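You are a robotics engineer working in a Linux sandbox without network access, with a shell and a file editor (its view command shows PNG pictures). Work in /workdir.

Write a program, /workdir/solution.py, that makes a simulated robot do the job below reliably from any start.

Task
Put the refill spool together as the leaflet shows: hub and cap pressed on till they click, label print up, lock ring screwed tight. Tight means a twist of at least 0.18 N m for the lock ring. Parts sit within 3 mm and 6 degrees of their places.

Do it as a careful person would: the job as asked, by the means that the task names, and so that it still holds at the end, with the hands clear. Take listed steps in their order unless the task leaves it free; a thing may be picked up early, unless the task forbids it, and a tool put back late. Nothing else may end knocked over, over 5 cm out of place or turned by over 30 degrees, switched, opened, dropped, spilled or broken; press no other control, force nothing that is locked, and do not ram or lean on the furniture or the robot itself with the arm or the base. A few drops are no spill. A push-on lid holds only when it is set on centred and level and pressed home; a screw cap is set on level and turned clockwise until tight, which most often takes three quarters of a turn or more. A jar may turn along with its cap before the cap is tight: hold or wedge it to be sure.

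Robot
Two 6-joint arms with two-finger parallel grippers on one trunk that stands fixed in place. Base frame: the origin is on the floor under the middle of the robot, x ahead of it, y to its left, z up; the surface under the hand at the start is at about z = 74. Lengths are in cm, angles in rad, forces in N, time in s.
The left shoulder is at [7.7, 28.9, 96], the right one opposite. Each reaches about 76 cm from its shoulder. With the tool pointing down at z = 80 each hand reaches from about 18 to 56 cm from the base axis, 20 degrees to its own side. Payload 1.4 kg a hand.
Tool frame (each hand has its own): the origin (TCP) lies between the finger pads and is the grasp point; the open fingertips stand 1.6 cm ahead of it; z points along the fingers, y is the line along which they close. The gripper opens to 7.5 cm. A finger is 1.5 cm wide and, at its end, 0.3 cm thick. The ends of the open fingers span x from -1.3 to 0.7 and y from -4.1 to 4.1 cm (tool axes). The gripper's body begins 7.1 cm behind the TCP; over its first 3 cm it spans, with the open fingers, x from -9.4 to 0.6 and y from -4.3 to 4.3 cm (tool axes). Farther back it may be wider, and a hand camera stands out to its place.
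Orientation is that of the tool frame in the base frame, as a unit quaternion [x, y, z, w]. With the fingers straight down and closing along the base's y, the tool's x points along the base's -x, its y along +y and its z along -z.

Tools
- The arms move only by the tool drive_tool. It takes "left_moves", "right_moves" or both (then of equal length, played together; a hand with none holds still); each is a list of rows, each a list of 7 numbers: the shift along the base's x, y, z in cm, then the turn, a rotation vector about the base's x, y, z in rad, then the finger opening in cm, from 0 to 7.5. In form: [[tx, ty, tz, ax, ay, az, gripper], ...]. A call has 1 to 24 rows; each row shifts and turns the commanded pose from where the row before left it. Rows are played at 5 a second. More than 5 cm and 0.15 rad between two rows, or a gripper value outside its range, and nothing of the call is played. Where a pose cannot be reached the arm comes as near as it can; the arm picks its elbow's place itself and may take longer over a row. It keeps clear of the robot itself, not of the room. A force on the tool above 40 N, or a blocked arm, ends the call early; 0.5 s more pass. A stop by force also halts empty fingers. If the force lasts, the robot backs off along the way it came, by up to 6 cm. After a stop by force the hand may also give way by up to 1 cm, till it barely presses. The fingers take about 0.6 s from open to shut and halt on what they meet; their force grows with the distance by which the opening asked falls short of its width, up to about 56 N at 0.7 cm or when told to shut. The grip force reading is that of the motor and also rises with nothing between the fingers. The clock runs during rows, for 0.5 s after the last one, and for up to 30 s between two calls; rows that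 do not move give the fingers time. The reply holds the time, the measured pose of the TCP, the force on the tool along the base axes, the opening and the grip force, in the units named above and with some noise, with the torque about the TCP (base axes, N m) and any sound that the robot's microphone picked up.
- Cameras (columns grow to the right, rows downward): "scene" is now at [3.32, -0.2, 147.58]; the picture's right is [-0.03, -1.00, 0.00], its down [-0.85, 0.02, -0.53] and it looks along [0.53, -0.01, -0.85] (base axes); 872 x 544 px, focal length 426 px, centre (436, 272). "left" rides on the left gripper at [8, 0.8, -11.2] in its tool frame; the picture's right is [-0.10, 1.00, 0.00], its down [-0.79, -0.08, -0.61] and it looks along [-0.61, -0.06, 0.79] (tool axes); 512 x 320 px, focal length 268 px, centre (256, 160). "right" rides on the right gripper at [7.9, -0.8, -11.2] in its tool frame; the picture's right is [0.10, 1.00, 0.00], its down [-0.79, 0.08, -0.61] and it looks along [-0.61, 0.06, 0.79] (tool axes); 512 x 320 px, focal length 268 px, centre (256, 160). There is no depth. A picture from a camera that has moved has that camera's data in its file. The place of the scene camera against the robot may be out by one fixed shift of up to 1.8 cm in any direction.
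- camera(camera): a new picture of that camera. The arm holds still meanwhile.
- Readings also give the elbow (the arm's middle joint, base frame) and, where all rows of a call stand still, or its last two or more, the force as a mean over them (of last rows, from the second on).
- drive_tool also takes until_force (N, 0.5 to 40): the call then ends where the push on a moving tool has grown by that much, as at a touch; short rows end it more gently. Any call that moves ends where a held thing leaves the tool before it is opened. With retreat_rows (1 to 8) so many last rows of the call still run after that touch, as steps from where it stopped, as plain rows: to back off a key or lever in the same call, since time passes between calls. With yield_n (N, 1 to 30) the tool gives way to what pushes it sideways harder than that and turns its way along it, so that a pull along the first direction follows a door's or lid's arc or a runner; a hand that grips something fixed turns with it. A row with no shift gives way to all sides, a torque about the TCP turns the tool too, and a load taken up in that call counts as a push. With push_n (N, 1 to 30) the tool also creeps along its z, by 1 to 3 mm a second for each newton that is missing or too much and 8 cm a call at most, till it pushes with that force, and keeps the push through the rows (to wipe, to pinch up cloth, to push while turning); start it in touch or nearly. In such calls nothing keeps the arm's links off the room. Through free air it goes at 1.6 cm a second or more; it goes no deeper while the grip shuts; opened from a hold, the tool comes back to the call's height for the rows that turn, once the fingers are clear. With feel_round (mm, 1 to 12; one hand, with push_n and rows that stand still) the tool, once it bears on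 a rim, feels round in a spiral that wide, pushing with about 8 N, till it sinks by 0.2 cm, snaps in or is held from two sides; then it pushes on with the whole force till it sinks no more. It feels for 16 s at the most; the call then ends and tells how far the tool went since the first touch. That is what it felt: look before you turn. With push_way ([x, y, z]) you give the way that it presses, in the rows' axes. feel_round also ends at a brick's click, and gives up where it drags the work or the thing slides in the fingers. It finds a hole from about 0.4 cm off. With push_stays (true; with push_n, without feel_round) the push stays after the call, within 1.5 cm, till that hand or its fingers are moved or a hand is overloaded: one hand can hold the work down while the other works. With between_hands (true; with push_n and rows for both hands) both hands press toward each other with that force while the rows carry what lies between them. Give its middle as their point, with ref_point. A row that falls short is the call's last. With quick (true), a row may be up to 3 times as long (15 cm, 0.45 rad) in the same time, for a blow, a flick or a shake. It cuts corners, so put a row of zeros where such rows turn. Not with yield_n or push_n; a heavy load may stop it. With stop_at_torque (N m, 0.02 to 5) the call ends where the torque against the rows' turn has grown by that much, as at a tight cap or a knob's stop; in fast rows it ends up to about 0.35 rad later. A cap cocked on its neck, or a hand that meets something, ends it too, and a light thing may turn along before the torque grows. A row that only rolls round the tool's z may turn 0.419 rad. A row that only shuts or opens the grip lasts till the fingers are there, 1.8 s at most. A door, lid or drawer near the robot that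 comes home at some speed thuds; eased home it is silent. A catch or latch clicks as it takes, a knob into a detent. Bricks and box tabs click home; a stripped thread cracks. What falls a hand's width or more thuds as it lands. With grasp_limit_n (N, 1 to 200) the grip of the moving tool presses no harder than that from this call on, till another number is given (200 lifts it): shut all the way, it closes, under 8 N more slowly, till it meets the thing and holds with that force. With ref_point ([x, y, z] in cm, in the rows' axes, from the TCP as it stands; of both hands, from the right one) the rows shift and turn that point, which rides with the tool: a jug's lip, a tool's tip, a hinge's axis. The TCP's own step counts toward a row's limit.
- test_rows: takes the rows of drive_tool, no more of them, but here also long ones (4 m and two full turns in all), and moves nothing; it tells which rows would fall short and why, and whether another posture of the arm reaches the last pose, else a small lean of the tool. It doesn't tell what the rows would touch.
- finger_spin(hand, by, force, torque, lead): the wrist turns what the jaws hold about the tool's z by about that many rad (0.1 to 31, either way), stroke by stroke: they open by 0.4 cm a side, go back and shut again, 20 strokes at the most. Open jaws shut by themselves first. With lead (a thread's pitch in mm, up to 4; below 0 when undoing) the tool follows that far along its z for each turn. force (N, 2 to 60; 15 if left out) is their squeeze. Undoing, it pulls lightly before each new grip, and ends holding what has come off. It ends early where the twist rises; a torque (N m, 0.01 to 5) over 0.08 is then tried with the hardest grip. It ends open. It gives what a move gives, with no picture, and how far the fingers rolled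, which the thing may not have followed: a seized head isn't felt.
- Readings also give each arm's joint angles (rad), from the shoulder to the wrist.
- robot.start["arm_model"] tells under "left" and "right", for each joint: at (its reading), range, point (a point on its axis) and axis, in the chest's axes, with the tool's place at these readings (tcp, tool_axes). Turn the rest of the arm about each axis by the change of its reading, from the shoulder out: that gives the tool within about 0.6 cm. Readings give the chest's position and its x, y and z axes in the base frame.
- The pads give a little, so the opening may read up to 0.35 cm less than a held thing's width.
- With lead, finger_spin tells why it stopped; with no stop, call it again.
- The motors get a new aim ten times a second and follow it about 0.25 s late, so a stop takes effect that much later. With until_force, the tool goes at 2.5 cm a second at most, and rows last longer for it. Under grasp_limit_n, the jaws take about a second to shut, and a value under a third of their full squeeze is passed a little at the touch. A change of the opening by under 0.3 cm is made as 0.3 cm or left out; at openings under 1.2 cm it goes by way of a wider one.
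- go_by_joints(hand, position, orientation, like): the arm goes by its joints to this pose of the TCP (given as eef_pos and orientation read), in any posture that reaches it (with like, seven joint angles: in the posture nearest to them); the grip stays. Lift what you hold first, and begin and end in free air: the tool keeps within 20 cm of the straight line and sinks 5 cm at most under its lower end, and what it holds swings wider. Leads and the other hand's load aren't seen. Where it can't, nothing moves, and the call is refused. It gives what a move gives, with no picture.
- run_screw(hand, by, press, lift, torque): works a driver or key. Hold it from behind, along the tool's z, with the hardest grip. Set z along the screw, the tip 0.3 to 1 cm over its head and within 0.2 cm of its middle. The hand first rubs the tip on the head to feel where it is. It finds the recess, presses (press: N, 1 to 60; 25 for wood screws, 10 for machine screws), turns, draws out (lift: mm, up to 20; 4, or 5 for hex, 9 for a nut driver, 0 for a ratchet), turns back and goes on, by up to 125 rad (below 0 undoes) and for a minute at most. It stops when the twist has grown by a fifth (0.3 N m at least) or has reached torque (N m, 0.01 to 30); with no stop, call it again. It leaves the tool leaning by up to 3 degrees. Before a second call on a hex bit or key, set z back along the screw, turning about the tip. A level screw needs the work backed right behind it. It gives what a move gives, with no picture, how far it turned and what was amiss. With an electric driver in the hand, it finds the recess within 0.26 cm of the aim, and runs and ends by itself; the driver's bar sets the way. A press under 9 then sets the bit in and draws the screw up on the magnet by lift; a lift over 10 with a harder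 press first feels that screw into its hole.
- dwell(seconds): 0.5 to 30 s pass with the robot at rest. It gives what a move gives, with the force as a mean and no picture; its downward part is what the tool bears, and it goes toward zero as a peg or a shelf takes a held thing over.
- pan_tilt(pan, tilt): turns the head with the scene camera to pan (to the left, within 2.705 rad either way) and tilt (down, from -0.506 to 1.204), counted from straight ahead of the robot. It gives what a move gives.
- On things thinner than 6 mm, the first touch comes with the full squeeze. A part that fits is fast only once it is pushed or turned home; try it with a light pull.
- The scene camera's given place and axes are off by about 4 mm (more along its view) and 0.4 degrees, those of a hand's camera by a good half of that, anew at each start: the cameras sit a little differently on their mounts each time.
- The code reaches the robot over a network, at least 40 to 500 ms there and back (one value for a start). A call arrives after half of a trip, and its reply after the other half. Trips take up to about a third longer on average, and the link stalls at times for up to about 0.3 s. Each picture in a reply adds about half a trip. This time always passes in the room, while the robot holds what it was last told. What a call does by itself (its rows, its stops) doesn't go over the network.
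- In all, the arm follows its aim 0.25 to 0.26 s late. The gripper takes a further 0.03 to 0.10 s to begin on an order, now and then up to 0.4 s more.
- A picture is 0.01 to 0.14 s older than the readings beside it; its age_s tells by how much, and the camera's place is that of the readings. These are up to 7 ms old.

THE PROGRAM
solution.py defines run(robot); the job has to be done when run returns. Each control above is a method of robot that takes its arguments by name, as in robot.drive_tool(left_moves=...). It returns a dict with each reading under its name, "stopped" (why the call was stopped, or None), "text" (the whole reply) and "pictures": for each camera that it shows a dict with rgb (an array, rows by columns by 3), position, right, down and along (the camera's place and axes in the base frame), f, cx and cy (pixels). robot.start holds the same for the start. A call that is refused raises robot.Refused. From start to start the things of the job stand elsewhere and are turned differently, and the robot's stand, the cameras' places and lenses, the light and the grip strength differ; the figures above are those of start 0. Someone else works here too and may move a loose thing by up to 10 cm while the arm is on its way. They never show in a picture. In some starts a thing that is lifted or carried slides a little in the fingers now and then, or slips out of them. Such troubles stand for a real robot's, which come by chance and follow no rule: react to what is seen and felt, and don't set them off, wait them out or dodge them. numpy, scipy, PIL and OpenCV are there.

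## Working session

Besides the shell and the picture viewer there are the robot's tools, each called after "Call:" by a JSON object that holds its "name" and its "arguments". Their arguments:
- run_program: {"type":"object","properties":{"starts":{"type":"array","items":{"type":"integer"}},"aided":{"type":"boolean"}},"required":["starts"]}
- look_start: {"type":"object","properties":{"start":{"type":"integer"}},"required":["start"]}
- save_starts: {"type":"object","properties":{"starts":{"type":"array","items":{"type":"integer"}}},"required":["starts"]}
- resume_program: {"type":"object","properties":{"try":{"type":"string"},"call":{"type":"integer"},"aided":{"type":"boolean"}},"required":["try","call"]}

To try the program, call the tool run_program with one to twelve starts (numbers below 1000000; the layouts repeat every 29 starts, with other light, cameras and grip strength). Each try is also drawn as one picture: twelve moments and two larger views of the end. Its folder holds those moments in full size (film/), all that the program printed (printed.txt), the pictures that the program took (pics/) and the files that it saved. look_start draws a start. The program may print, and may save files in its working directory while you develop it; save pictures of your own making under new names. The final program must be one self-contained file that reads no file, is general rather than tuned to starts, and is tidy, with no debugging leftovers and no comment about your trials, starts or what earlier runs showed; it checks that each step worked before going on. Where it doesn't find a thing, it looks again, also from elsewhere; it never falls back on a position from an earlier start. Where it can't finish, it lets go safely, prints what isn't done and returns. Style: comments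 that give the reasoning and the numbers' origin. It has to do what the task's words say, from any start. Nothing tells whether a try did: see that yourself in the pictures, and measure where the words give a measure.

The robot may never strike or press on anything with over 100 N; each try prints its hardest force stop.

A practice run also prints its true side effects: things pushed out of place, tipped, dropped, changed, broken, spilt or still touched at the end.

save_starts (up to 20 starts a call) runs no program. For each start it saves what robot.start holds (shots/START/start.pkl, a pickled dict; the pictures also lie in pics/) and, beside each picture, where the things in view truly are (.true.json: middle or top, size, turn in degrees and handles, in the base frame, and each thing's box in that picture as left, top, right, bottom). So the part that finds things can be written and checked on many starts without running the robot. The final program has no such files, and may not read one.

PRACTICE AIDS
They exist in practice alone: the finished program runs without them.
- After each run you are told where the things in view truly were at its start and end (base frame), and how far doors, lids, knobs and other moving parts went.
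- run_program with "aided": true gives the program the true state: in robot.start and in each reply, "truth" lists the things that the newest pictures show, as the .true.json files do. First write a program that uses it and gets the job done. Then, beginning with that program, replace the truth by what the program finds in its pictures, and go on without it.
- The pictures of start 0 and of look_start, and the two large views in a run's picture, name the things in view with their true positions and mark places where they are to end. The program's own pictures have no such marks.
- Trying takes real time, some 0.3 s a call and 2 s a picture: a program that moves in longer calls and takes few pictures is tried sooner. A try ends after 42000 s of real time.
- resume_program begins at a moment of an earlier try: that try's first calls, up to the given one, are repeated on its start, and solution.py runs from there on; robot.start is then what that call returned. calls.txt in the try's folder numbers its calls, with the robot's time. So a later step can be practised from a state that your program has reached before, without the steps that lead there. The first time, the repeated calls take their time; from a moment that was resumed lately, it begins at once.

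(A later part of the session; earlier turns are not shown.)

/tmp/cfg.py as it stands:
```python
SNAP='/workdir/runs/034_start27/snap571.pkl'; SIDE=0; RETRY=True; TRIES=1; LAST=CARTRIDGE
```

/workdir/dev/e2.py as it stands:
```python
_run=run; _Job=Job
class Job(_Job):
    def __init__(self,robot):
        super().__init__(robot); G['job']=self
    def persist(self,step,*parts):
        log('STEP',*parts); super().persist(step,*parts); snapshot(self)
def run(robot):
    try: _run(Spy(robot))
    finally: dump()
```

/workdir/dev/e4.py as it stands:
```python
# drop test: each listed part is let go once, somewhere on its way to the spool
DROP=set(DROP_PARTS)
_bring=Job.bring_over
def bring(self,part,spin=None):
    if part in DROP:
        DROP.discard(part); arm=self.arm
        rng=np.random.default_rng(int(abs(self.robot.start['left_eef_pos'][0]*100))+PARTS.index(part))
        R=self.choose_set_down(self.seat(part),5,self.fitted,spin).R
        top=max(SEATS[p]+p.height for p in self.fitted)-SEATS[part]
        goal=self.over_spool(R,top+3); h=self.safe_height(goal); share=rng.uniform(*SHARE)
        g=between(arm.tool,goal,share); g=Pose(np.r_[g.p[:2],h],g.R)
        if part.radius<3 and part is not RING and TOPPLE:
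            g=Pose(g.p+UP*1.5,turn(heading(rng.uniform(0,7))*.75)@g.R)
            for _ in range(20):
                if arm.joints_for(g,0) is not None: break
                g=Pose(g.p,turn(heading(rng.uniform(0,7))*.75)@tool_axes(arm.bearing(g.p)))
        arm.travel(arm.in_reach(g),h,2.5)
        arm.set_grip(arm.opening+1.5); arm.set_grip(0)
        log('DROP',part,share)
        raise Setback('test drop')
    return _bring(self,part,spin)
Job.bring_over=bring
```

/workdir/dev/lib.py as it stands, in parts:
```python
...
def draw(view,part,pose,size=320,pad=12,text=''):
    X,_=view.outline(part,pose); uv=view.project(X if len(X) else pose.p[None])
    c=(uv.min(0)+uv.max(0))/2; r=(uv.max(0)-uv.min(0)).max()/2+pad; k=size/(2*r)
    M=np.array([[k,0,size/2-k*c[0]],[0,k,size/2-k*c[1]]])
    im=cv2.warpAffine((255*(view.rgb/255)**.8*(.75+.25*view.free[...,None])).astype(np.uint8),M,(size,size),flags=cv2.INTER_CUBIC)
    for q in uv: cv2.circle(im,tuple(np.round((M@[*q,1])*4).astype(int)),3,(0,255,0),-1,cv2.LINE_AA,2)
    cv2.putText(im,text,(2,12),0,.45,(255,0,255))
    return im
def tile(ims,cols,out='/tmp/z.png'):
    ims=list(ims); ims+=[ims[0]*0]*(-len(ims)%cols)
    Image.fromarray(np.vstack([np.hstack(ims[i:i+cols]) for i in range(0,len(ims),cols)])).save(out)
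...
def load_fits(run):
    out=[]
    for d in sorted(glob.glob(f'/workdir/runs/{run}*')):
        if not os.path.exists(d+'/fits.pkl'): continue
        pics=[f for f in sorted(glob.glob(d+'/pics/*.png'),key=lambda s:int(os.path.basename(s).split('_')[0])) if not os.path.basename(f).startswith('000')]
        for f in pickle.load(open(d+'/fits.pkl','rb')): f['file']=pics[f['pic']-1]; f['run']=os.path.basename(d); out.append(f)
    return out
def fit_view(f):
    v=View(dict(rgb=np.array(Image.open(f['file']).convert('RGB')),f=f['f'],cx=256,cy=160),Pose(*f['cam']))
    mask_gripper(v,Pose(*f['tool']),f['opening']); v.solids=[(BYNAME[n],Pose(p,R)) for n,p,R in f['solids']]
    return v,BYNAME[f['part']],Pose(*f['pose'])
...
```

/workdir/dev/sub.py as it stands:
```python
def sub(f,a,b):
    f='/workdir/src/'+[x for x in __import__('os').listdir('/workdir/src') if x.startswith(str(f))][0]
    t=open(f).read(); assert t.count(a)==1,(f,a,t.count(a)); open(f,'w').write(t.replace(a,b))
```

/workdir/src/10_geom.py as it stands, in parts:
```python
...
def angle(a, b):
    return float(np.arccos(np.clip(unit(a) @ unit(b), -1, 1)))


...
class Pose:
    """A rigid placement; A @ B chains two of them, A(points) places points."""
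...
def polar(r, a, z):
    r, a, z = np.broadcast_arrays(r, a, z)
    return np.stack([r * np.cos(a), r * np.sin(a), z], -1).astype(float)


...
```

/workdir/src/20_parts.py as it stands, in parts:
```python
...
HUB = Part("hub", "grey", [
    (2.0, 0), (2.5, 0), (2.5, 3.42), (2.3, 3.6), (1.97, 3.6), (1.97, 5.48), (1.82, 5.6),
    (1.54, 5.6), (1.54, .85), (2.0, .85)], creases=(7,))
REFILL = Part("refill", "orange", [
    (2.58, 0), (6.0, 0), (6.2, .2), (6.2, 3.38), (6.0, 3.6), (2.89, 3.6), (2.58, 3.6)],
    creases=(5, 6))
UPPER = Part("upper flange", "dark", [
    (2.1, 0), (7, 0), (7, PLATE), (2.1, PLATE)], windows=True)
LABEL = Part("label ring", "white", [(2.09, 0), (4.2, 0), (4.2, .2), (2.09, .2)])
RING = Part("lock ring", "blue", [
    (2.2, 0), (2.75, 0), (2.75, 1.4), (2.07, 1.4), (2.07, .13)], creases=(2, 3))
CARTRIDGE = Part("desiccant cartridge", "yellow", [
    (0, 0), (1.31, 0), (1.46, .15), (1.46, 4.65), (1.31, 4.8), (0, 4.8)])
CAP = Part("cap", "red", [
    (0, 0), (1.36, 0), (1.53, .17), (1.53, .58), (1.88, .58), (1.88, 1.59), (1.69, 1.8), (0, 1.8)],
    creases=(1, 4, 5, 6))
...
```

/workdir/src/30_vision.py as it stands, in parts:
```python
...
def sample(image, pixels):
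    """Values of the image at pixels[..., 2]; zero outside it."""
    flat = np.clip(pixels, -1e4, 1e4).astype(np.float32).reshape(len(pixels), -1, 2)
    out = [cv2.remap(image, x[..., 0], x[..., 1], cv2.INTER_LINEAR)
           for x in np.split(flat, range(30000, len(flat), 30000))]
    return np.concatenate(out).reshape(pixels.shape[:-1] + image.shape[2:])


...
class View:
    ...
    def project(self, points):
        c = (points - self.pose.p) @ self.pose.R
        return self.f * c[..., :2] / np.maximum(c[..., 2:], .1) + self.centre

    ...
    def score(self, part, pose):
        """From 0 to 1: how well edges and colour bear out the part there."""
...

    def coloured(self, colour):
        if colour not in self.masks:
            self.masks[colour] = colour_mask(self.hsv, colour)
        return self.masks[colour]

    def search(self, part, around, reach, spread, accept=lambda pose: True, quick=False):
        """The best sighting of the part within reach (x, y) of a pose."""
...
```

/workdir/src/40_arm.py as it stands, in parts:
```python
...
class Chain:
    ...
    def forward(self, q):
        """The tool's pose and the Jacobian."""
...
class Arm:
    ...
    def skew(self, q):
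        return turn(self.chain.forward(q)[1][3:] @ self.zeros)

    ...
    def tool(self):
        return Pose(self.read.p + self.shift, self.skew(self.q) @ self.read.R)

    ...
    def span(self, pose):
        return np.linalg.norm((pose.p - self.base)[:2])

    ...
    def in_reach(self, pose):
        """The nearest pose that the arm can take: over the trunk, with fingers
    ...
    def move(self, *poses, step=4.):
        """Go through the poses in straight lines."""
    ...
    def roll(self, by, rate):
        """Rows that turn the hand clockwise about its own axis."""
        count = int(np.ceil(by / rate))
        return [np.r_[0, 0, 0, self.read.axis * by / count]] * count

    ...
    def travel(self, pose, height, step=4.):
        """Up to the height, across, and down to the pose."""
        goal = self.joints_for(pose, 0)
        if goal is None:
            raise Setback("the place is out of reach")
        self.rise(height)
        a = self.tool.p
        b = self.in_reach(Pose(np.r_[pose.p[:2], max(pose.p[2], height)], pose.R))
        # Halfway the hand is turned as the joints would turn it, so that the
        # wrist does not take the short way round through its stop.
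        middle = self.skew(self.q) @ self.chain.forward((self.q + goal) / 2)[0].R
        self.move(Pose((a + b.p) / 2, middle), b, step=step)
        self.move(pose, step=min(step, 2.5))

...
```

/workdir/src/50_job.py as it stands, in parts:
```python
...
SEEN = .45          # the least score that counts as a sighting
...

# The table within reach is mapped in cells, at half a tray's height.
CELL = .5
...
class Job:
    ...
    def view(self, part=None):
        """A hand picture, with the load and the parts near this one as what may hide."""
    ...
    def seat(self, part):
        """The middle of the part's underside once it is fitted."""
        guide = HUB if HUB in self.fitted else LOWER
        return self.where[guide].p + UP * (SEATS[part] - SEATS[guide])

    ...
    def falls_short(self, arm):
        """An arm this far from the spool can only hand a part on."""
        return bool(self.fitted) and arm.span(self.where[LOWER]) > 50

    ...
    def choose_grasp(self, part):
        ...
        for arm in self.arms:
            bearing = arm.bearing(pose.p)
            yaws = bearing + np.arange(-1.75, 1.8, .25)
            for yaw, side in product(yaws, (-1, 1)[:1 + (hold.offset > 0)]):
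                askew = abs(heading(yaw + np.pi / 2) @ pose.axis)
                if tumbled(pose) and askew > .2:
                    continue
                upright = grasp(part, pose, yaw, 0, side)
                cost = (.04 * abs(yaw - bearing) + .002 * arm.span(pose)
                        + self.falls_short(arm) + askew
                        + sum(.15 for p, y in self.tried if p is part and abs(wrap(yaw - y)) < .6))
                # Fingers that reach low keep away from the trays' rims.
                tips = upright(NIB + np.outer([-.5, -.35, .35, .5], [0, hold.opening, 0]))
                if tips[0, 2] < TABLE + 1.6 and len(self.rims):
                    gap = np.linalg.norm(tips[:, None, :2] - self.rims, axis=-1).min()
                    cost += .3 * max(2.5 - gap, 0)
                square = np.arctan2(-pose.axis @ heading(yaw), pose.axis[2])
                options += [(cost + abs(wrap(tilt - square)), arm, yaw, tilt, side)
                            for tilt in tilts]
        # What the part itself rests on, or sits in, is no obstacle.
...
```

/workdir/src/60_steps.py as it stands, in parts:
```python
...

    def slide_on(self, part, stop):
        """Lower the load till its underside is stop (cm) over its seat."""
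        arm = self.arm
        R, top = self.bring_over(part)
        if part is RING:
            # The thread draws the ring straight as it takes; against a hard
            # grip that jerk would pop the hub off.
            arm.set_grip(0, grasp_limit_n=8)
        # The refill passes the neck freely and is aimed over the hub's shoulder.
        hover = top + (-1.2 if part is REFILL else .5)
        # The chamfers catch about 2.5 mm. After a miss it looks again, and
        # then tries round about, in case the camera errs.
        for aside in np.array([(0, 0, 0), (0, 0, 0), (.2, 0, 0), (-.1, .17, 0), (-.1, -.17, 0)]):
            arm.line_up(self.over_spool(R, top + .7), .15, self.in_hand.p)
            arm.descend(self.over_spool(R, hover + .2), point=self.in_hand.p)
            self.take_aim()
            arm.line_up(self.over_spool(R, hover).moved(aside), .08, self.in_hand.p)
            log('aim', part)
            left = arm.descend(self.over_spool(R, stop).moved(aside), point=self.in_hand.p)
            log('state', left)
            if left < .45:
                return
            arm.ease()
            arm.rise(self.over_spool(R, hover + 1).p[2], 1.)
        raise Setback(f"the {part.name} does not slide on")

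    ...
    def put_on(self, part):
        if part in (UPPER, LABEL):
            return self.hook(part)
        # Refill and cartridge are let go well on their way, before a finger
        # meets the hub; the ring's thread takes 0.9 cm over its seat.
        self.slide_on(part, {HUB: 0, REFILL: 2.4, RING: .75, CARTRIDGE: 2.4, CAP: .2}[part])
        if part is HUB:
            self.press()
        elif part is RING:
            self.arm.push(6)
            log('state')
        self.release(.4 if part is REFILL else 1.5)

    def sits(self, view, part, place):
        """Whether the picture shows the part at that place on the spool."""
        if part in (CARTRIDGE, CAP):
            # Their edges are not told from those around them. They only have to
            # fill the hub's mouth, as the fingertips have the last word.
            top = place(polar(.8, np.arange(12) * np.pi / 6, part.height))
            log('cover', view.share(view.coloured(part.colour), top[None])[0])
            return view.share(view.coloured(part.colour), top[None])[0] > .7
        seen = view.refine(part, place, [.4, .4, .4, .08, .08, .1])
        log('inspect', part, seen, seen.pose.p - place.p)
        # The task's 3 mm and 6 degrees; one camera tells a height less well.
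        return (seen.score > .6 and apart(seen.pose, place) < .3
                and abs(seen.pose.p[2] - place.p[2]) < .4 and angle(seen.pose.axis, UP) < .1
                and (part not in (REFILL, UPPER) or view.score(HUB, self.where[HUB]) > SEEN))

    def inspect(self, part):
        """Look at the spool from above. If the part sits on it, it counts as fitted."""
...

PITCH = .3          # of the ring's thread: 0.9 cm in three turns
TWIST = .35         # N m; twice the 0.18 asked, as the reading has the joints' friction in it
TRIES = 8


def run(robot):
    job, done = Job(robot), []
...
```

```bash
cd /workdir && cat > /tmp/h2.py <<'E'
import glob,re,numpy as np
from collections import defaultdict
D=defaultdict(list)
for d in sorted(glob.glob('/workdir/runs/03[047]*/debug.txt')+glob.glob('/workdir/runs/02[78]*/debug.txt')):
    L=open(d).read().split('\n')
    for i,l in enumerate(L):
        m=re.search(r' aim (\w+).*believed \[(.*?)\] true \[(.*?)\]',l)
        if m and ' state ' in L[i+1]:
            z=float(m[2].split()[2])-float(m[3].split()[2]); left=float(L[i+1].split()[3])
            D[m[1]].append((left,left-z))
for k in('hub','cap','lock','desicc','refill'):
    print(k,' '.join(f"{a:.2f}({b:.1f})" for a,b in sorted(D[k]) if a>.2),'| n small',sum(a<=.2 for a,b in D[k]),'zerr',np.percentile([a-b for a,b in D[k]],[0,10,50,90,100]).round(2))
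E
python3 /tmp/h2.py
```

```text
hub 0.28(0.1) 0.31(-0.1) 0.34(-0.1) 0.40(0.1) 0.41(-0.0) 0.44(0.1) 0.45(0.1) 0.50(-0.0) 0.52(0.0) 0.57(-0.1) 0.65(0.7) 0.68(0.7) 0.95(0.3) 1.03(0.6) | n small 31 zerr [-0.08 -0.04  0.04  0.42  0.7 ]
cap 0.29(0.2) 0.31(-0.0) 0.31(0.2) 0.34(0.3) 0.54(-0.2) 0.55(-0.3) 0.68(-0.3) 1.18(-0.2) 1.29(0.1) 1.37(0.1) 1.42(-0.6) | n small 31 zerr [-0.17  0.01  0.08  0.95  2.02]
lock 0.30(0.1) | n small 38 zerr [-0.02 -0.01  0.04  0.13  0.2 ]
desicc 0.21(0.1) 0.24(0.0) 0.28(0.2) 0.33(0.2) 0.36(0.1) 0.51(0.2) 0.52(0.2) 0.54(0.5) 0.70(0.4) 1.26(1.9) 1.27(2.0) 1.32(0.9) 1.46(2.0) 1.48(2.2) 1.53(1.0) 1.56(2.1) 1.71(2.3) 1.74(2.3) 1.83(2.3) 1.92(2.4) 1.95(2.4) 2.55(2.4) 2.72(2.4) 3.30(3.1) | n small 32 zerr [-0.77 -0.56  0.14  0.29  0.51]
refill 1.08(1.0) 1.32(0.9) | n small 39 zerr [-0.02  0.12  0.36  0.5   0.62]
```

```bash
cd /workdir && grep -A1 "aim desicc" runs/037*/debug.txt | grep state | cut -c1-110; grep -A12 "cover" runs/037*/debug.txt | grep " state " | cut -c1-110
```

```text
runs/037_start1/debug.txt-530 l state 0.07 p[34.23  6.21 82.19] F[-1.6  0.9  1.2] Tz 0.02 op 2.81 gf 15.8 
runs/037_start11/debug.txt-534 l state -0.1 p[34.09  9.38 81.76] F[-2.2  1.1 -0.3] Tz 0.04 op 2.82 gf 20.4 
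runs/037_start12/debug.txt-549 l state 3.3 p[33.92 -2.35 84.86] F[-1.4  2.   6.5] Tz 0.0 op 2.82 gf 18.3 
runs/037_start12/debug.txt-574 l state 0.17 p[34.01 -2.29 81.76] F[-3.   2.3  5. ] Tz 0.03 op 2.81 gf 18.1 
runs/037_start15/debug.txt-574 l state -0.11 p[32.47 -1.19 81.93] F[-3.   2.4  0.3] Tz 0.01 op 2.85 gf 20.7 
runs/037_start16/debug.txt-531 l state 0.06 p[33.34  9.39 81.79] F[-2.6  1.1  0.5] Tz 0.04 op 2.83 gf 19.3 
runs/037_start17/debug.txt-567 l state 0.33 p[32.4   3.95 81.75] F[-1.5  2.2  5.5] Tz 0.0 op 2.83 gf 15.8 
runs/037_start18/debug.txt-556 l state 0.51 p[32.73  3.58 82.5 ] F[-1.9  3.7  4.8] Tz -0.05 op 2.83 gf 16.8 
runs/037_start18/debug.txt-576 l state 0.06 p[32.81  3.72 82.11] F[ 0.  -0.4  0.7] Tz 0.01 op 2.83 gf 16.8 
runs/037_start26/debug.txt-503 l state 0.09 p[33.01  0.21 82.41] F[-1.9  2.1  0.4] Tz 0.0 op 2.81 gf 16.1 
runs/037_start27/debug.txt-731 l state 0.14 p[33.05 12.81 81.72] F[-4.2  2.7  5. ] Tz 0.05 op 2.83 gf 20.3 
runs/037_start4/debug.txt-596 l state 0.02 p[33.72  5.27 82.02] F[-1.6  0.3  0.1] Tz 0.06 op 2.8 gf 17.7 
runs/037_start8/debug.txt-527 l state 0.04 p[32.88 -2.84 81.81] F[-1.5  1.7 -0.3] Tz -0.02 op 2.82 gf 17.6 
runs/037_start9/debug.txt-532 l state 0.15 p[32.86  1.9  81.68] F[-1.5  0.9 -0.1] Tz -0.01 op 2.8 gf 19.8 
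runs/037_start1/debug.txt-549 l state 0.02 p[34.74  5.77 81.33] F[-0.1 -0.6  1.5] Tz -0.01 op 0.04 gf 0.0 
runs/037_start1/debug.txt-568 r state [-0.02 -0.06  0.04] p[ 61.72 -36.17  76.78] F[-2.3  0.8  0.3] Tz -0.06 o
runs/037_start11/debug.txt-552 l state 0.06 p[34.47  9.53 80.89] F[-1.2  0.2  0.6] Tz 0.0 op 0.0 gf 41.7 
runs/037_start11/debug.txt-569 r state [ 0.16 -0.09  0.14] p[ 60.23 -36.9   77.35] F[ 3.2  0.8 -0.3] Tz 0.01 o
runs/037_start12/debug.txt-594 l state 0.1 p[33.71 -2.8  81.1 ] F[-3.2  3.8  0.2] Tz -0.04 op 0.0 gf 0.1 
runs/037_start12/debug.txt-613 r state [-0.22  0.05 -0.35] p[ 58.77 -44.07  75.96] F[ 1.6 -0.9  0.6] Tz -0.03 
runs/037_start15/debug.txt-592 l state 0.11 p[32.29 -1.47 81.1 ] F[-1.4  2.3  0.4] Tz -0.02 op 0.04 gf 0.1 
runs/037_start15/debug.txt-609 r state [0.28 0.13 0.03] p[ 67.53 -36.68  76.24] F[-3.6  0.6  0.7] Tz 0.06 op 5
runs/037_start16/debug.txt-548 l state 0.07 p[33.16  8.88 80.91] F[-1.1  1.7  0.4] Tz -0.01 op 0.0 gf 5.1 
runs/037_start16/debug.txt-562 r state [ 0.15 -0.    0.05] p[59.11 -1.96 76.97] F[-3.4 -0.9  0.8] Tz -0.03 op 
runs/037_start17/debug.txt-585 l state 0.08 p[32.31  4.75 81.29] F[-0.6  0.9  0.9] Tz 0.01 op 0.0 gf 0.0 
runs/037_start17/debug.txt-603 r state [-0.02  0.07  0.04] p[ 64.61 -38.45  76.81] F[-2.9 -0.2  0.3] Tz 0.06 o
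runs/037_start18/debug.txt-594 l state 0.08 p[33.15  3.43 80.92] F[-1.6  1.8  0.1] Tz 0.0 op 0.0 gf 0.1 
runs/037_start18/debug.txt-610 r state [-0.11 -0.01 -0.15] p[ 50.2  -31.75  76.31] F[-3.5 -0.5  0.4] Tz -0.01 
runs/037_start26/debug.txt-524 l state 0.13 p[32.95 -0.06 81.55] F[-0.6  0.5  2.8] Tz 0.02 op 0.0 gf 0.1 
runs/037_start26/debug.txt-541 r state [ 0.12 -0.01  0.03] p[ 57.24 -40.24  76.39] F[ 2.9 -1.4 -0.5] Tz 0.0 op
runs/037_start27/debug.txt-751 l state 0.13 p[33.35 12.55 80.76] F[-0.4  0.1  0.1] Tz 0.01 op 0.0 gf 42.9 
runs/037_start4/debug.txt-613 l state -0.02 p[33.89  4.97 80.82] F[-2.3  1.9  1.7] Tz -0.01 op 0.0 gf 0.1 
runs/037_start4/debug.txt-627 r state [-0.03  0.04 -0.03] p[ 63.71 -11.47  76.6 ] F[ 1.8  0.4 -0.5] Tz -0.02 o
runs/037_start8/debug.txt-546 l state -0.05 p[32.57 -2.91 80.51] F[-0.3  0.9  1.2] Tz 0.05 op 0.0 gf 10.0 
runs/037_start8/debug.txt-561 r state [0.02 0.03 0.13] p[ 61.03 -33.98  77.08] F[4.  0.  0.8] Tz 0.03 op 5.98 
runs/037_start9/debug.txt-551 l state -0.09 p[32.89  1.66 80.68] F[-0.9 -0.3 -0.4] Tz 0.01 op 0.0 gf 0.0 
runs/037_start9/debug.txt-569 r state [-0.11 -0.05 -0.03] p[ 63.99 -38.6   77.04] F[-5.2  1.4  1.5] Tz -0.02 o
```

```bash
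cd /workdir && cat > /tmp/l.py <<'E'
exec(open('/workdir/dev/lib.py').read())
def printed(view,pose):
    px=view.project(pose(polar(np.arange(3.1,3.95,.1)[:,None],np.arange(240)*np.pi/120,LABEL.height)))
    shade=sample(view.rgb[...,2],px); free=sample(view.free,px)>.99
    paper=cv2.morphologyEx(shade,cv2.MORPH_CLOSE,np.ones((1,9)))
    ink=(shade<.85*paper)&free
    return ink.sum()/free.sum(), min(np.roll(ink,k,1)[:,:30].mean() for k in range(0,240,5))
o=[];ims=[]
for r in('027','030','034','037'):
  for f in load_fits(r):
    if f['tag']=='inspect' and f['part'][:3]=='lab' and f['score']>.6:
        v,part,pose=fit_view(f); a=printed(v,pose); o.append(a); ims.append((a[0],draw(v,part,pose,250,5,f"{a[0]:.3f}")))
o=np.array(o); print(np.sort(o[:,0]).round(3),o[:,1].max()); ims.sort(key=lambda x:x[0]); tile([i for _,i in ims[:4]+ims[-2:]],6)
E
python3 /tmp/l.py
```

```text
[0.03  0.041 0.045 0.05  0.055 0.068 0.068 0.072 0.074 0.081 0.081 0.085 0.086 0.089 0.091 0.096 0.099 0.103 0.11  0.112 0.112 0.114 0.115 0.116 0.116 0.118
 0.118 0.118 0.12  0.12  0.121 0.121 0.121 0.123 0.124 0.124 0.126] 0.0
```

View /tmp/z.png

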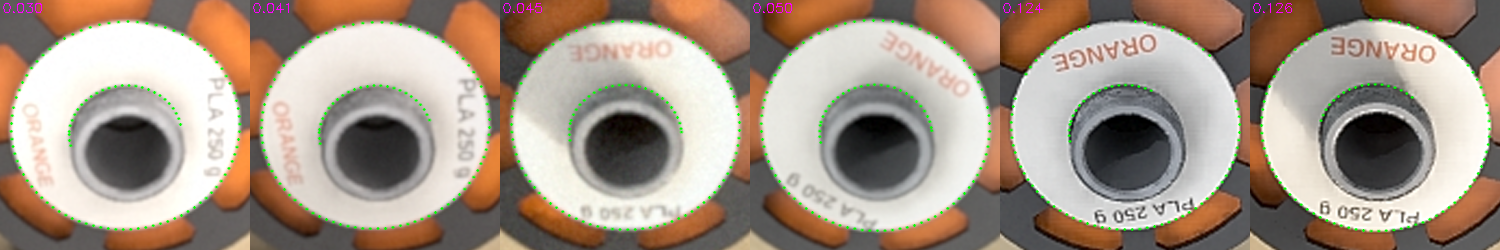

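```bash
cd /workdir && cat > /tmp/p.py <<'E'
exec(open('dev/sub.py').read())
sub(30,"""    def coloured(self, colour):
""","""    def shows_print(self, pose):
        \"\"\"Lettering darkens 3 to 13 % of the label's outer band, in narrow strokes.\"\"\"
        band = polar(np.arange(3.1, 3.95, .1)[:, None], np.arange(240) * np.pi / 120, LABEL.height)
        shade = sample(self.rgb[..., 2], self.project(pose(band)))
        return (shade < .88 * cv2.morphologyEx(shade, cv2.MORPH_CLOSE, np.ones((1, 11)))).mean() > .01

    def coloured(self, colour):
""")
sub(60,"""                and (part not in (REFILL, UPPER) or view.score(HUB, self.where[HUB]) > SEEN))
""","""                and (part not in (REFILL, UPPER) or view.score(HUB, self.where[HUB]) > SEEN)
                and (part is not LABEL or view.shows_print(seen.pose)))
""")
sub(40,"""        # Halfway the hand is turned as the joints would turn it, so that the
        # wrist does not take the short way round through its stop.
        middle = self.skew(self.q) @ self.chain.forward((self.q + goal) / 2)[0].R
        self.move(Pose((a + b.p) / 2, middle), b, step=step)
""","""        # On the way the hand is turned as the joints would turn it, so that the
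        # wrist does not take the short way round through its stop. Turned so it
        # may reach less far, and is then drawn in.
        way = []
        for share in np.arange(1, 6) / 6:
            R = self.skew(self.q) @ self.chain.forward(self.q + share * (goal - self.q))[0].R
            way.append(self.in_reach(Pose(a + share * (b.p - a), R)))
        self.move(*way, b, step=step)
""")
sub(60,"""    def slide_on(self, part, stop):
        \"\"\"Lower the load till its underside is stop (cm) over its seat.\"\"\"
        arm = self.arm
""","""    def slide_on(self, part):
        \"\"\"Lower the load on to the spool as far as the fingers go with it.\"\"\"
        arm, (stop, slack) = self.arm, STOPS[part]
""")
sub(60,"if left < .45:","if left < slack:")
sub(60,"""        # Refill and cartridge are let go well on their way, before a finger
        # meets the hub; the ring's thread takes 0.9 cm over its seat.
        self.slide_on(part, {HUB: 0, REFILL: 2.4, RING: .75, CARTRIDGE: 2.4, CAP: .2}[part])
""","""        self.slide_on(part)
""")
sub(50,"""# The table within reach is mapped""","""# To what height over its seat a part is lowered, and how far above that it may
# stop and yet be on. Refill and cartridge are let go before a finger meets the
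# hub, the ring's thread takes 0.9 cm over its seat, and the snap fits 0.2 cm.
STOPS = {HUB: (0, .6), REFILL: (2.4, .6), RING: (.75, .45), CARTRIDGE: (2.4, 1.2), CAP: (.2, .45)}

PITCH = .3          # of the ring's thread: 0.9 cm in three turns
TWIST = .35         # N m; twice the 0.18 asked, as the reading has the joints' friction in it
TRIES = 8           # of each step, before the job is given up

# The table within reach is mapped""")
sub(60,"""PITCH = .3          # of the ring's thread: 0.9 cm in three turns
TWIST = .35         # N m; twice the 0.18 asked, as the reading has the joints' friction in it
TRIES = 8


""","")
sub(50,"""                cost = (.04 * abs(yaw - bearing) + .002 * arm.span(pose)
                        + self.falls_short(arm) + askew
""","""                cost = (.04 * abs(yaw - bearing) + .002 * arm.span(pose)
                        + .015 * angle(upright.R[:, 1], arm.tool.R[:, 1])
                        + self.falls_short(arm) + askew
""")
E
python3 /tmp/p.py; cat > /tmp/l2.py <<'E'
exec(open('/workdir/dev/lib.py').read())
print([int(fit_view(f)[0].shows_print(fit_view(f)[2])) for r in('027','030','034','037') for f in load_fits(r) if f['tag']=='inspect' and f['part'][:3]=='lab' and f['score']>.6])
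E
python3 /tmp/l2.py; echo "DROP_PARTS=(HUB,REFILL,UPPER,LABEL,RING,CARTRIDGE,CAP); SHARE=(0,1); TOPPLE=False" > /tmp/cfg.py; python3 dev/build.py dev/dbg.py dev/e2.py /tmp/cfg.py dev/e4.py
```

```text
[1, 1, 1, 1, 1, 1, 1, 1, 1, 1, 1, 1, 1, 1, 1, 1, 1, 1, 1, 1, 1, 1, 1, 1, 1, 1, 1, 1, 1, 1, 1, 1, 1, 1, 1, 1, 1]
```

Call:
{"name": "run_program", "arguments": {"starts": [29,31,32,34,35,36,39,42,43,48,50,53], "aided": true}}

```text
start 29: the program ran to its end; ended at 386 s after 208 calls; force stops 0; side effects: none; picture: runs/038_start29/film.png
truly, at the start (base frame, cm): lower flange middle [49.5, 4.4, 74.6], turned -85.0 degrees; filament refill middle [55.0, 38.2, 76.2], turned -91.0 degrees; upper flange middle [56.2, -20.4, 76.4], turned -94.0 degrees; label ring middle [45.3, -31.7, 76.3], turned -94.0 degrees; desiccant cartridge middle [54.4, 22.0, 76.8], turned 5.0 degrees; refill hub middle [44.0, 32.1, 77.2], turned 135.0 degrees; lock ring middle [43.4, -22.7, 75.1], turned 89.0 degrees; hub cap middle [53.2, -30.6, 75.3], turned 91.0 degrees; flange tray middle [51.9, -25.0, 75.1], turned -94.0 degrees; refill tray middle [51.9, 33.7, 74.6], turned -91.0 degrees
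truly, at the end (base frame, cm): lower flange middle [34.5, 0.2, 74.6], turned 172.0 degrees; filament refill middle [34.6, 0.2, 76.2], turned -135.0 degrees; upper flange middle [56.2, -20.4, 76.4], turned -94.0 degrees; label ring middle [45.3, -31.7, 76.3], turned -94.0 degrees; desiccant cartridge middle [54.4, 22.0, 76.8], turned 5.0 degrees; refill hub middle [34.5, 0.2, 77.2], turned 49.0 degrees; lock ring middle [43.4, -22.7, 75.1], turned 89.0 degrees; hub cap middle [53.2, -30.6, 75.3], turned 91.0 degrees; refill tray middle [51.9, 33.7, 74.6], turned -91.0 degrees; near end flap middle [40.0, 78.5, 74.1], turned to 150.0 degrees (shut 0.0, open 170.0); flange tray middle [51.9, -25.0, 75.1], turned -94.0 degrees
truly, parts that move: near end flap turns from 0 (shut) to 170 (open) degrees: 150 at the start, 150 to 150 on the way, 150 at the end
Trying again: test drop.
Trying again: test drop.
Trying again: the lower flange is not in sight.
Trying again: the lower flange is not in sight.
Trying again: the lower flange is not in sight.
Trying again: the lower flange is not in sight.
Trying again: the lower flange is not in sight.
Trying again: the lower flange is not in sight.
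Not done: refill, upper flange, label ring, lock ring, desiccant cartridge, cap; the lower flange is not in sight.

start 31: the program ran to its end; ended at 1464 s after 1025 calls; force stops 0; side effects: none; picture: runs/038_start31/film.png
truly, at the start (base frame, cm): lower flange middle [52.4, 10.8, 74.6], turned -161.0 degrees; filament refill middle [58.6, 48.3, 76.2], turned -88.0 degrees; upper flange middle [61.8, -14.7, 76.4], turned -91.0 degrees; label ring middle [51.4, -26.4, 76.3], turned -91.0 degrees; desiccant cartridge middle [55.4, 37.1, 76.8], turned 105.0 degrees; refill hub middle [45.9, 42.0, 77.2], turned 150.0 degrees; lock ring middle [34.3, -14.8, 74.7], turned -55.0 degrees; hub cap middle [59.9, -30.3, 75.3], turned -148.0 degrees; refill tray middle [55.7, 43.7, 74.6], turned -88.0 degrees
truly, at the end (base frame, cm): lower flange middle [32.7, 1.8, 74.6], turned 97.0 degrees; filament refill middle [32.7, 1.7, 76.2], turned -136.0 degrees; upper flange middle [32.7, 1.7, 78.4], turned -26.0 degrees; label ring middle [32.6, 1.8, 78.7], turned -3.0 degrees; desiccant cartridge middle [32.7, 1.9, 76.8], turned -112.0 degrees; refill hub middle [32.7, 1.8, 77.2], turned 69.0 degrees; lock ring middle [32.7, 1.8, 79.5], turned -100.0 degrees; hub cap middle [32.7, 1.8, 80.3], turned -91.0 degrees; refill tray middle [55.7, 43.7, 74.6], turned -88.0 degrees
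truly, parts that move: near end flap turns from 0 (shut) to 170 (open) degrees: 150 at the start, 150 to 150 on the way, 150 at the end
Trying again: test drop.
Trying again: test drop.
Trying again: test drop.
Trying again: test drop.
Trying again: the fingers were stopped above the label ring.
Trying again: test drop.
Trying again: test drop.
Trying again: the desiccant cartridge does not slide on.
Trying again: test drop.
The spool is put together.

start 32: the program ran to its end; ended at 1589 s after 1109 calls; force stops 0; side effects: none; picture: runs/038_start32/film.png
truly, at the start (base frame, cm): lower flange middle [50.5, 5.2, 74.6], turned 67.0 degrees; filament refill middle [52.6, 47.9, 76.2], turned -86.0 degrees; upper flange middle [53.9, -15.5, 76.4], turned -87.0 degrees; label ring middle [44.3, -28.0, 76.3], turned -87.0 degrees; desiccant cartridge middle [50.8, 36.0, 76.8], turned -102.0 degrees; refill hub middle [41.4, 40.3, 77.2], turned 79.0 degrees; lock ring middle [40.2, -10.9, 75.1], turned 152.0 degrees; hub cap middle [65.0, -31.5, 75.2], turned -103.0 degrees; refill tray middle [49.9, 43.2, 74.6], turned -86.0 degrees; flange tray middle [50.1, -20.5, 75.1], turned -87.0 degrees
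truly, at the end (base frame, cm): lower flange middle [30.0, 4.8, 74.6], turned 140.0 degrees; filament refill middle [29.9, 4.9, 76.2], turned 163.0 degrees; upper flange middle [29.9, 4.8, 78.4], turned -164.0 degrees; label ring middle [29.9, 4.8, 78.7], turned -12.0 degrees; refill hub middle [30.0, 4.8, 77.2], turned 22.0 degrees; lock ring middle [30.0, 4.8, 79.5], turned -135.0 degrees; hub cap middle [30.0, 4.8, 80.3], turned -1.0 degrees; refill tray middle [49.9, 43.2, 74.6], turned -86.0 degrees; near end flap middle [40.0, 83.5, 74.1], turned to 150.0 degrees (shut 0.0, open 170.0)
truly, parts that move: near end flap turns from 0 (shut) to 170 (open) degrees: 150 at the start, 150 to 150 on the way, 150 at the end
Trying again: test drop.
Trying again: test drop.
Trying again: test drop.
Trying again: test drop.
Trying again: test drop.
Trying again: test drop.
Trying again: the desiccant cartridge does not slide on.
Trying again: test drop.
The spool is put together.

start 34: the program ran to its end; ended at 1748 s after 1109 calls; force stops 1, the hardest at 40 N; side effects: none; picture: runs/038_start34/film.png
truly, at the start (base frame, cm): lower flange middle [49.8, 6.9, 74.6], turned 0.0 degrees; filament refill middle [56.4, 42.7, 76.2], turned 73.0 degrees; upper flange middle [55.0, -25.4, 76.4], turned -92.0 degrees; label ring middle [44.5, -37.1, 76.3], turned -92.0 degrees; desiccant cartridge middle [52.9, 26.9, 76.8], turned -145.0 degrees; refill hub middle [44.3, 27.6, 77.2], turned -86.0 degrees; lock ring middle [37.1, -8.8, 74.7], turned 178.0 degrees; hub cap middle [60.4, -40.1, 75.3], turned -77.0 degrees; refill tray middle [50.8, 35.5, 74.6], turned -86.0 degrees; flange tray middle [50.9, -30.1, 75.1], turned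 -92.0 degrees; refill spool leaflet middle [77.5, 5.0, 87.3], turned -90.0 degrees
truly, at the end (base frame, cm): lower flange middle [32.5, 4.2, 74.6], turned -14.0 degrees; filament refill middle [32.5, 4.1, 76.2], turned 31.0 degrees; upper flange middle [32.5, 4.3, 78.4], turned 44.0 degrees; label ring middle [32.5, 4.3, 78.7], turned 14.0 degrees; refill hub middle [32.5, 4.2, 77.2], turned -158.0 degrees; lock ring middle [32.5, 4.2, 79.5], turned 125.0 degrees; hub cap middle [32.5, 4.2, 80.3], turned 4.0 degrees; refill tray middle [50.8, 35.5, 74.6], turned -86.0 degrees; flange tray middle [50.9, -30.1, 75.1], turned -92.0 degrees
truly, parts that move: near end flap turns from 0 (shut) to 170 (open) degrees: 150 at the start, 150 to 150 on the way, 150 at the end
Trying again: test drop.
Trying again: test drop.
Trying again: test drop.
Trying again: the fingers missed the upper flange.
Trying again: the upper flange cannot be taken where it lies.
Trying again: test drop.
Trying again: test drop.
Trying again: the lock ring cannot be taken where it lies.
Trying again: test drop.
Trying again: test drop.
The spool is put together.

start 35: the program ran to its end; ended at 1828 s after 1037 calls; force stops 0; side effects: none; picture: runs/038_start35/film.png
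truly, at the start (base frame, cm): lower flange middle [49.7, -2.2, 74.6], turned -93.0 degrees; filament refill middle [57.3, 35.2, 76.2], turned 16.0 degrees; upper flange middle [56.0, -25.7, 76.4], turned -90.0 degrees; label ring middle [45.8, -37.7, 76.3], turned -90.0 degrees; desiccant cartridge middle [51.6, 18.0, 76.8], turned 6.0 degrees; refill hub middle [43.6, 35.0, 77.2], turned 56.0 degrees; lock ring middle [30.5, -21.7, 74.7], turned -41.0 degrees; hub cap middle [56.1, -36.5, 75.3], turned 2.0 degrees; refill tray middle [51.4, 28.0, 74.6], turned -88.0 degrees; near end flap middle [40.0, 73.5, 74.1], turned to 150.0 degrees (shut 0.0, open 170.0); flange tray middle [52.0, -30.5, 75.1], turned -90.0 degrees
truly, at the end (base frame, cm): lower flange middle [34.2, -2.3, 74.6], turned 173.0 degrees; filament refill middle [34.1, -2.4, 76.2], turned -45.0 degrees; upper flange middle [34.1, -2.4, 78.4], turned -12.0 degrees; label ring middle [34.1, -2.4, 78.7], turned -14.0 degrees; desiccant cartridge middle [34.1, -2.3, 76.8], turned -145.0 degrees; refill hub middle [34.2, -2.3, 77.2], turned -17.0 degrees; lock ring middle [34.2, -2.3, 79.5], turned 17.0 degrees; hub cap middle [34.2, -2.3, 80.3], turned 28.0 degrees; refill tray middle [51.4, 27.9, 74.6], turned -88.0 degrees; flange tray middle [52.0, -30.5, 75.1], turned -90.0 degrees
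truly, parts that move: near end flap turns from 0 (shut) to 170 (open) degrees: 150 at the start, 150 to 150 on the way, 150 at the end
Trying again: test drop.
Trying again: test drop.
Trying again: test drop.
Trying again: test drop.
Trying again: test drop.
Trying again: test drop.
Trying again: the desiccant cartridge is not in sight.
Trying again: the desiccant cartridge is not in sight.
Trying again: there is no good hold on the desiccant cartridge.
Trying again: test drop.
The spool is put together.

start 36: the program ran to its end; ended at 1786 s after 1031 calls; force stops 0; side effects: none; picture: runs/038_start36/film.png
truly, at the start (base frame, cm): lower flange middle [45.8, 11.7, 74.6], turned -74.0 degrees; filament refill middle [51.2, 50.6, 76.2], turned -98.0 degrees; upper flange middle [53.6, -8.2, 76.4], turned -86.0 degrees; label ring middle [44.3, -20.9, 76.3], turned -86.0 degrees; desiccant cartridge middle [53.4, 30.0, 76.4], turned 41.0 degrees; refill hub middle [29.4, 35.7, 76.8], turned 6.0 degrees; lock ring middle [41.9, -4.4, 75.1], turned 153.0 degrees; hub cap middle [49.5, -30.9, 74.9], turned 3.0 degrees; flange tray middle [50.0, -13.3, 75.1], turned -86.0 degrees; refill tray middle [52.9, 46.1, 74.6], turned -88.0 degrees
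truly, at the end (base frame, cm): lower flange middle [34.4, 10.8, 74.6], turned -75.0 degrees; filament refill middle [34.6, 10.9, 76.2], turned 126.0 degrees; upper flange middle [34.4, 11.0, 78.4], turned 103.0 degrees; label ring middle [34.5, 10.9, 78.7], turned -179.0 degrees; refill hub middle [34.5, 10.9, 77.2], turned 117.0 degrees; lock ring middle [34.5, 10.9, 79.5], turned -144.0 degrees; hub cap middle [34.5, 10.9, 80.3], turned -134.0 degrees; refill tray middle [53.0, 46.2, 74.6], turned -89.0 degrees
truly, parts that move: near end flap turns from 0 (shut) to 170 (open) degrees: 150 at the start, 150 to 150 on the way, 150 at the end
Trying again: test drop.
Trying again: test drop.
Trying again: test drop.
Trying again: test drop.
Trying again: the fingers missed the label ring.
Trying again: test drop.
Trying again: test drop.
Trying again: test drop.
The spool is put together.

start 39: the program ran to its end; ended at 1768 s after 1090 calls; force stops 0; side effects: none; picture: runs/038_start39/film.png
truly, at the start (base frame, cm): lower flange middle [50.4, 7.5, 74.6], turned 108.0 degrees; filament refill middle [52.1, 44.7, 76.2], turned 34.0 degrees; upper flange middle [55.3, -19.1, 76.4], turned -88.0 degrees; label ring middle [45.4, -31.4, 76.3], turned -88.0 degrees; desiccant cartridge middle [65.6, 33.9, 76.4], turned -60.0 degrees; refill hub middle [44.1, 29.8, 77.2], turned 34.0 degrees; lock ring middle [41.8, -22.0, 75.1], turned 19.0 degrees; hub cap middle [65.6, -38.4, 75.2], turned -17.0 degrees; refill tray middle [51.7, 38.5, 74.6], turned -94.0 degrees; flange tray middle [51.4, -24.0, 75.1], turned -88.0 degrees; near end flap middle [40.0, 78.5, 74.1], turned to 150.0 degrees (shut 0.0, open 170.0)
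truly, at the end (base frame, cm): lower flange middle [37.1, 3.4, 74.6], turned 137.0 degrees; filament refill middle [37.1, 3.6, 76.2], turned -51.0 degrees; upper flange middle [37.0, 3.5, 78.4], turned 1.0 degrees; label ring middle [34.6, -8.8, 74.1], turned -4.0 degrees; desiccant cartridge middle [65.6, 33.9, 76.4], turned -60.0 degrees; refill hub middle [37.1, 3.4, 77.2], turned -8.0 degrees; lock ring middle [37.1, 3.5, 79.3], turned 60.0 degrees; hub cap middle [65.6, -38.4, 75.2], turned -17.0 degrees; refill tray middle [51.7, 38.5, 74.6], turned -94.0 degrees; near end flap middle [40.0, 78.5, 74.1], turned to 150.0 degrees (shut 0.0, open 170.0); flange tray middle [51.4, -24.0, 75.1], turned -88.0 degrees
truly, parts that move: near end flap turns from 0 (shut) to 170 (open) degrees: 150 at the start, 150 to 150 on the way, 150 at the end
Trying again: test drop.
Trying again: test drop.
Trying again: test drop.
Trying again: test drop.
Trying again: test drop.
Trying again: the fingers were stopped above the lock ring.
Trying again: the fingers were stopped above the lock ring.
Trying again: the lock ring has not come to sit on its place.
Trying again: the lock ring has not come to sit on its place.
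Trying again: the lock ring has not come to sit on its place.
Trying again: the lock ring does not slide on.
Not done: lock ring, desiccant cartridge, cap; the lock ring does not get tight.

start 42: the program ran to its end; ended at 3176 s after 2402 calls; force stops 0; side effects: none; picture: runs/038_start42/film.png
truly, at the start (base frame, cm): lower flange middle [54.9, 14.0, 74.6], turned -96.0 degrees; filament refill middle [57.4, 44.4, 76.2], turned -9.0 degrees; upper flange middle [61.0, -20.7, 76.4], turned -90.0 degrees; label ring middle [50.8, -32.7, 76.3], turned -90.0 degrees; desiccant cartridge middle [57.0, 28.0, 76.8], turned -134.0 degrees; refill hub middle [48.3, 31.8, 77.2], turned -96.0 degrees; lock ring middle [33.9, -12.0, 74.7], turned 139.0 degrees; hub cap middle [67.2, -36.8, 75.3], turned -101.0 degrees; refill tray middle [56.0, 38.4, 74.6], turned -96.0 degrees; flange tray middle [57.0, -25.5, 75.1], turned -90.0 degrees; near end flap middle [45.0, 78.5, 74.1], turned to 150.0 degrees (shut 0.0, open 170.0)
truly, at the end (base frame, cm): lower flange middle [37.4, 9.4, 74.6], turned -101.0 degrees; filament refill middle [37.3, 9.6, 76.2], turned -15.0 degrees; upper flange middle [37.3, 9.5, 78.4], turned 121.0 degrees; label ring middle [37.3, 9.5, 78.7], turned 105.0 degrees; desiccant cartridge middle [57.0, 28.0, 76.8], turned -134.0 degrees; refill hub middle [37.3, 9.5, 77.2], turned 161.0 degrees; lock ring middle [37.3, 9.5, 79.5], turned -147.0 degrees; hub cap middle [67.2, -36.8, 75.3], turned -101.0 degrees; refill tray middle [56.0, 38.4, 74.6], turned -96.0 degrees; near end flap middle [45.0, 78.5, 74.1], turned to 150.0 degrees (shut 0.0, open 170.0)
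truly, parts that move: near end flap turns from 0 (shut) to 170 (open) degrees: 150 at the start, 150 to 150 on the way, 150 at the end
Trying again: test drop.
Trying again: test drop.
Trying again: test drop.
Trying again: test drop.
Trying again: test drop.
Trying again: the lock ring does not get tight.
Trying again: the lock ring does not get tight.
Trying again: the lock ring does not get tight.
Trying again: the lock ring does not get tight.
Trying again: the lock ring does not get tight.
Trying again: the lock ring does not get tight.
Not done: lock ring, desiccant cartridge, cap; the lock ring does not get tight.

start 43: the program ran to its end; ended at 1534 s after 905 calls; force stops 0; side effects: none; picture: runs/038_start43/film.png
truly, at the start (base frame, cm): lower flange middle [52.2, 12.0, 74.6], turned 164.0 degrees; filament refill middle [53.5, 47.1, 76.2], turned -90.0 degrees; upper flange middle [55.9, -15.3, 76.4], turned -92.0 degrees; label ring middle [45.3, -27.0, 76.3], turned -92.0 degrees; desiccant cartridge middle [54.8, 36.8, 76.8], turned 45.0 degrees; refill hub middle [43.5, 35.2, 77.2], turned -90.0 degrees; lock ring middle [42.7, -18.6, 75.1], turned 36.0 degrees; hub cap middle [59.2, -26.5, 75.3], turned 31.0 degrees; refill tray middle [50.5, 42.7, 74.6], turned -90.0 degrees; flange tray middle [51.7, -20.0, 75.1], turned -92.0 degrees; refill spool leaflet middle [78.2, 10.8, 87.3], turned -91.0 degrees
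truly, at the end (base frame, cm): lower flange middle [35.7, 21.8, 74.6], turned 169.0 degrees; filament refill middle [35.6, 21.9, 76.2], turned 114.0 degrees; upper flange middle [35.8, 21.9, 78.4], turned 129.0 degrees; label ring middle [35.6, 21.8, 78.7], turned -76.0 degrees; desiccant cartridge middle [34.6, 22.0, 81.4], turned -150.0 degrees; refill hub middle [35.7, 21.8, 77.2], turned -154.0 degrees; lock ring middle [35.7, 21.8, 79.5], turned 82.0 degrees; hub cap middle [59.2, -26.5, 75.3], turned 31.0 degrees; refill tray middle [50.5, 42.7, 74.6], turned -90.0 degrees; near end flap middle [40.0, 83.5, 74.1], turned to 150.0 degrees (shut 0.0, open 170.0)
truly, parts that move: near end flap turns from 0 (shut) to 170 (open) degrees: 150 at the start, 150 to 150 on the way, 150 at the end
Trying again: the left arm was stopped: stopped in row 4 (left hand): the held thing left the tool; the commanded pose is now the measured one.
Trying again: test drop.
Trying again: test drop.
Trying again: test drop.
Trying again: test drop.
Trying again: test drop.
Trying again: test drop.
Trying again: the desiccant cartridge does not slide on.
Trying again: the upper flange is not in sight.
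Trying again: the upper flange is not in sight.
Trying again: the upper flange is not in sight.
Trying again: the upper flange is not in sight.
Trying again: the upper flange is not in sight.
Not done: desiccant cartridge, cap; the upper flange is not in sight.

start 48: the program ran to its end; ended at 1622 s after 1039 calls; force stops 0; side effects: none; picture: runs/038_start48/film.png
truly, at the start (base frame, cm): lower flange middle [53.0, 2.0, 74.6], turned -49.0 degrees; filament refill middle [55.7, 34.4, 76.2], turned 2.0 degrees; upper flange middle [54.4, -23.8, 76.4], turned -103.0 degrees; label ring middle [41.8, -33.3, 76.3], turned -103.0 degrees; desiccant cartridge middle [57.1, 22.7, 76.8], turned -85.0 degrees; refill hub middle [41.8, 31.7, 77.2], turned 165.0 degrees; lock ring middle [41.0, -23.2, 75.1], turned 88.0 degrees; hub cap middle [57.6, -38.9, 75.3], turned 172.0 degrees; flange tray middle [49.4, -27.6, 75.1], turned -103.0 degrees; refill tray middle [50.4, 30.7, 74.6], turned -85.0 degrees
truly, at the end (base frame, cm): lower flange middle [31.7, -3.5, 74.6], turned -80.0 degrees; filament refill middle [31.8, -3.5, 76.2], turned -89.0 degrees; upper flange middle [31.7, -3.4, 78.4], turned -86.0 degrees; label ring middle [31.7, -3.5, 78.7], turned -108.0 degrees; desiccant cartridge middle [31.6, -3.5, 76.8], turned -77.0 degrees; refill hub middle [31.7, -3.5, 77.2], turned -174.0 degrees; lock ring middle [31.7, -3.5, 79.5], turned 61.0 degrees; hub cap middle [31.7, -3.5, 80.3], turned -163.0 degrees; near end flap middle [40.0, 73.5, 74.1], turned to 150.0 degrees (shut 0.0, open 170.0); refill tray middle [50.4, 30.7, 74.6], turned -85.0 degrees; flange tray middle [49.4, -27.6, 75.1], turned -103.0 degrees
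truly, parts that move: near end flap turns from 0 (shut) to 170 (open) degrees: 150 at the start, 150 to 150 on the way, 150 at the end
Trying again: test drop.
Trying again: the left arm was stopped: stopped in row 3 (left hand): the held thing left the tool; the commanded pose is now the measured one.
Trying again: test drop.
Trying again: test drop.
Trying again: test drop.
Trying again: test drop.
Trying again: test drop.
The spool is put together.

start 50: the program ran to its end; ended at 1189 s after 592 calls; force stops 0; side effects: none; picture: runs/038_start50/film.png
truly, at the start (base frame, cm): lower flange middle [46.8, 8.4, 74.6], turned 148.0 degrees; filament refill middle [54.8, 43.0, 76.2], turned -90.0 degrees; upper flange middle [54.2, -14.8, 76.4], turned -93.0 degrees; label ring middle [43.3, -26.2, 76.3], turned -93.0 degrees; desiccant cartridge middle [49.5, 29.9, 76.8], turned -155.0 degrees; refill hub middle [42.7, 39.9, 77.2], turned 72.0 degrees; lock ring middle [40.5, -17.7, 75.1], turned -147.0 degrees; hub cap middle [59.9, -28.7, 75.3], turned 68.0 degrees; flange tray middle [49.9, -19.3, 75.1], turned -93.0 degrees; refill tray middle [50.7, 40.9, 74.6], turned -90.0 degrees
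truly, at the end (base frame, cm): lower flange middle [32.1, 3.6, 74.6], turned 131.0 degrees; filament refill middle [32.1, 3.5, 76.2], turned 178.0 degrees; upper flange middle [45.3, -6.4, 75.3], turned -74.0 degrees; label ring middle [43.3, -26.2, 76.3], turned -93.0 degrees; desiccant cartridge middle [49.5, 29.9, 76.8], turned -155.0 degrees; refill hub middle [32.1, 3.6, 77.2], turned 17.0 degrees; lock ring middle [40.5, -17.7, 75.1], turned -147.0 degrees; hub cap middle [59.9, -28.7, 75.3], turned 68.0 degrees; refill tray middle [50.7, 40.9, 74.6], turned -90.0 degrees; near end flap middle [40.0, 83.5, 74.1], turned to 150.0 degrees (shut 0.0, open 170.0)
truly, parts that move: near end flap turns from 0 (shut) to 170 (open) degrees: 150 at the start, 150 to 150 on the way, 150 at the end
Trying again: test drop.
Trying again: test drop.
Trying again: test drop.
Trying again: the fingers missed the upper flange.
Trying again: the fingers missed the upper flange.
Trying again: the fingers missed the upper flange.
Trying again: the fingers missed the upper flange.
Trying again: the fingers missed the upper flange.
Trying again: the fingers missed the upper flange.
Not done: upper flange, label ring, lock ring, desiccant cartridge, cap; the fingers missed the upper flange.

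start 53: the program ran to its end; ended at 893 s after 254 calls; force stops 0; side effects: none; picture: runs/038_start53/film.png
truly, at the start (base frame, cm): lower flange middle [47.8, -4.2, 74.6], turned -180.0 degrees; filament refill middle [56.0, 34.5, 76.2], turned -25.0 degrees; upper flange middle [54.8, -29.2, 76.4], turned -100.0 degrees; label ring middle [42.7, -39.2, 76.3], turned -100.0 degrees; refill hub middle [43.1, 24.8, 77.2], turned -90.0 degrees; lock ring middle [36.5, -19.1, 74.7], turned -121.0 degrees; hub cap middle [59.4, -42.8, 75.4], turned -152.0 degrees; refill tray middle [51.2, 27.8, 74.6], turned -81.0 degrees; flange tray middle [50.1, -33.2, 75.1], turned -100.0 degrees
truly, at the end (base frame, cm): lower flange middle [31.1, 10.6, 74.6], turned -129.0 degrees; filament refill middle [56.0, 34.5, 76.2], turned -25.0 degrees; upper flange middle [54.8, -29.2, 76.4], turned -100.0 degrees; label ring middle [42.7, -39.2, 76.3], turned -100.0 degrees; desiccant cartridge middle [53.9, 18.5, 76.8], turned -46.0 degrees; refill hub middle [25.8, 32.7, 76.5], turned -78.0 degrees; lock ring middle [36.5, -19.1, 74.7], turned -121.0 degrees; hub cap middle [59.4, -42.8, 75.4], turned -152.0 degrees; near end flap middle [40.0, 73.5, 74.1], turned to 150.0 degrees (shut 0.0, open 170.0); flange tray middle [50.1, -33.2, 75.1], turned -100.0 degrees; refill tray middle [51.3, 27.8, 74.6], turned -81.0 degrees
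truly, parts that move: near end flap turns from 0 (shut) to 170 (open) degrees: 150 at the start, 150 to 150 on the way, 150 at the end
Trying again: test drop.
Trying again: the left arm was stopped: stopped in row 1 (left hand): the held thing left the tool; the commanded pose is now the measured one.
Trying again: the hub cannot be taken where it lies.
Trying again: the place is out of reach.
Trying again: the hub cannot be taken where it lies.
Trying again: the place is out of reach.
Trying again: the hub cannot be taken where it lies.
Not done: hub, refill, upper flange, label ring, lock ring, desiccant cartridge, cap; the place is out of reach.
```

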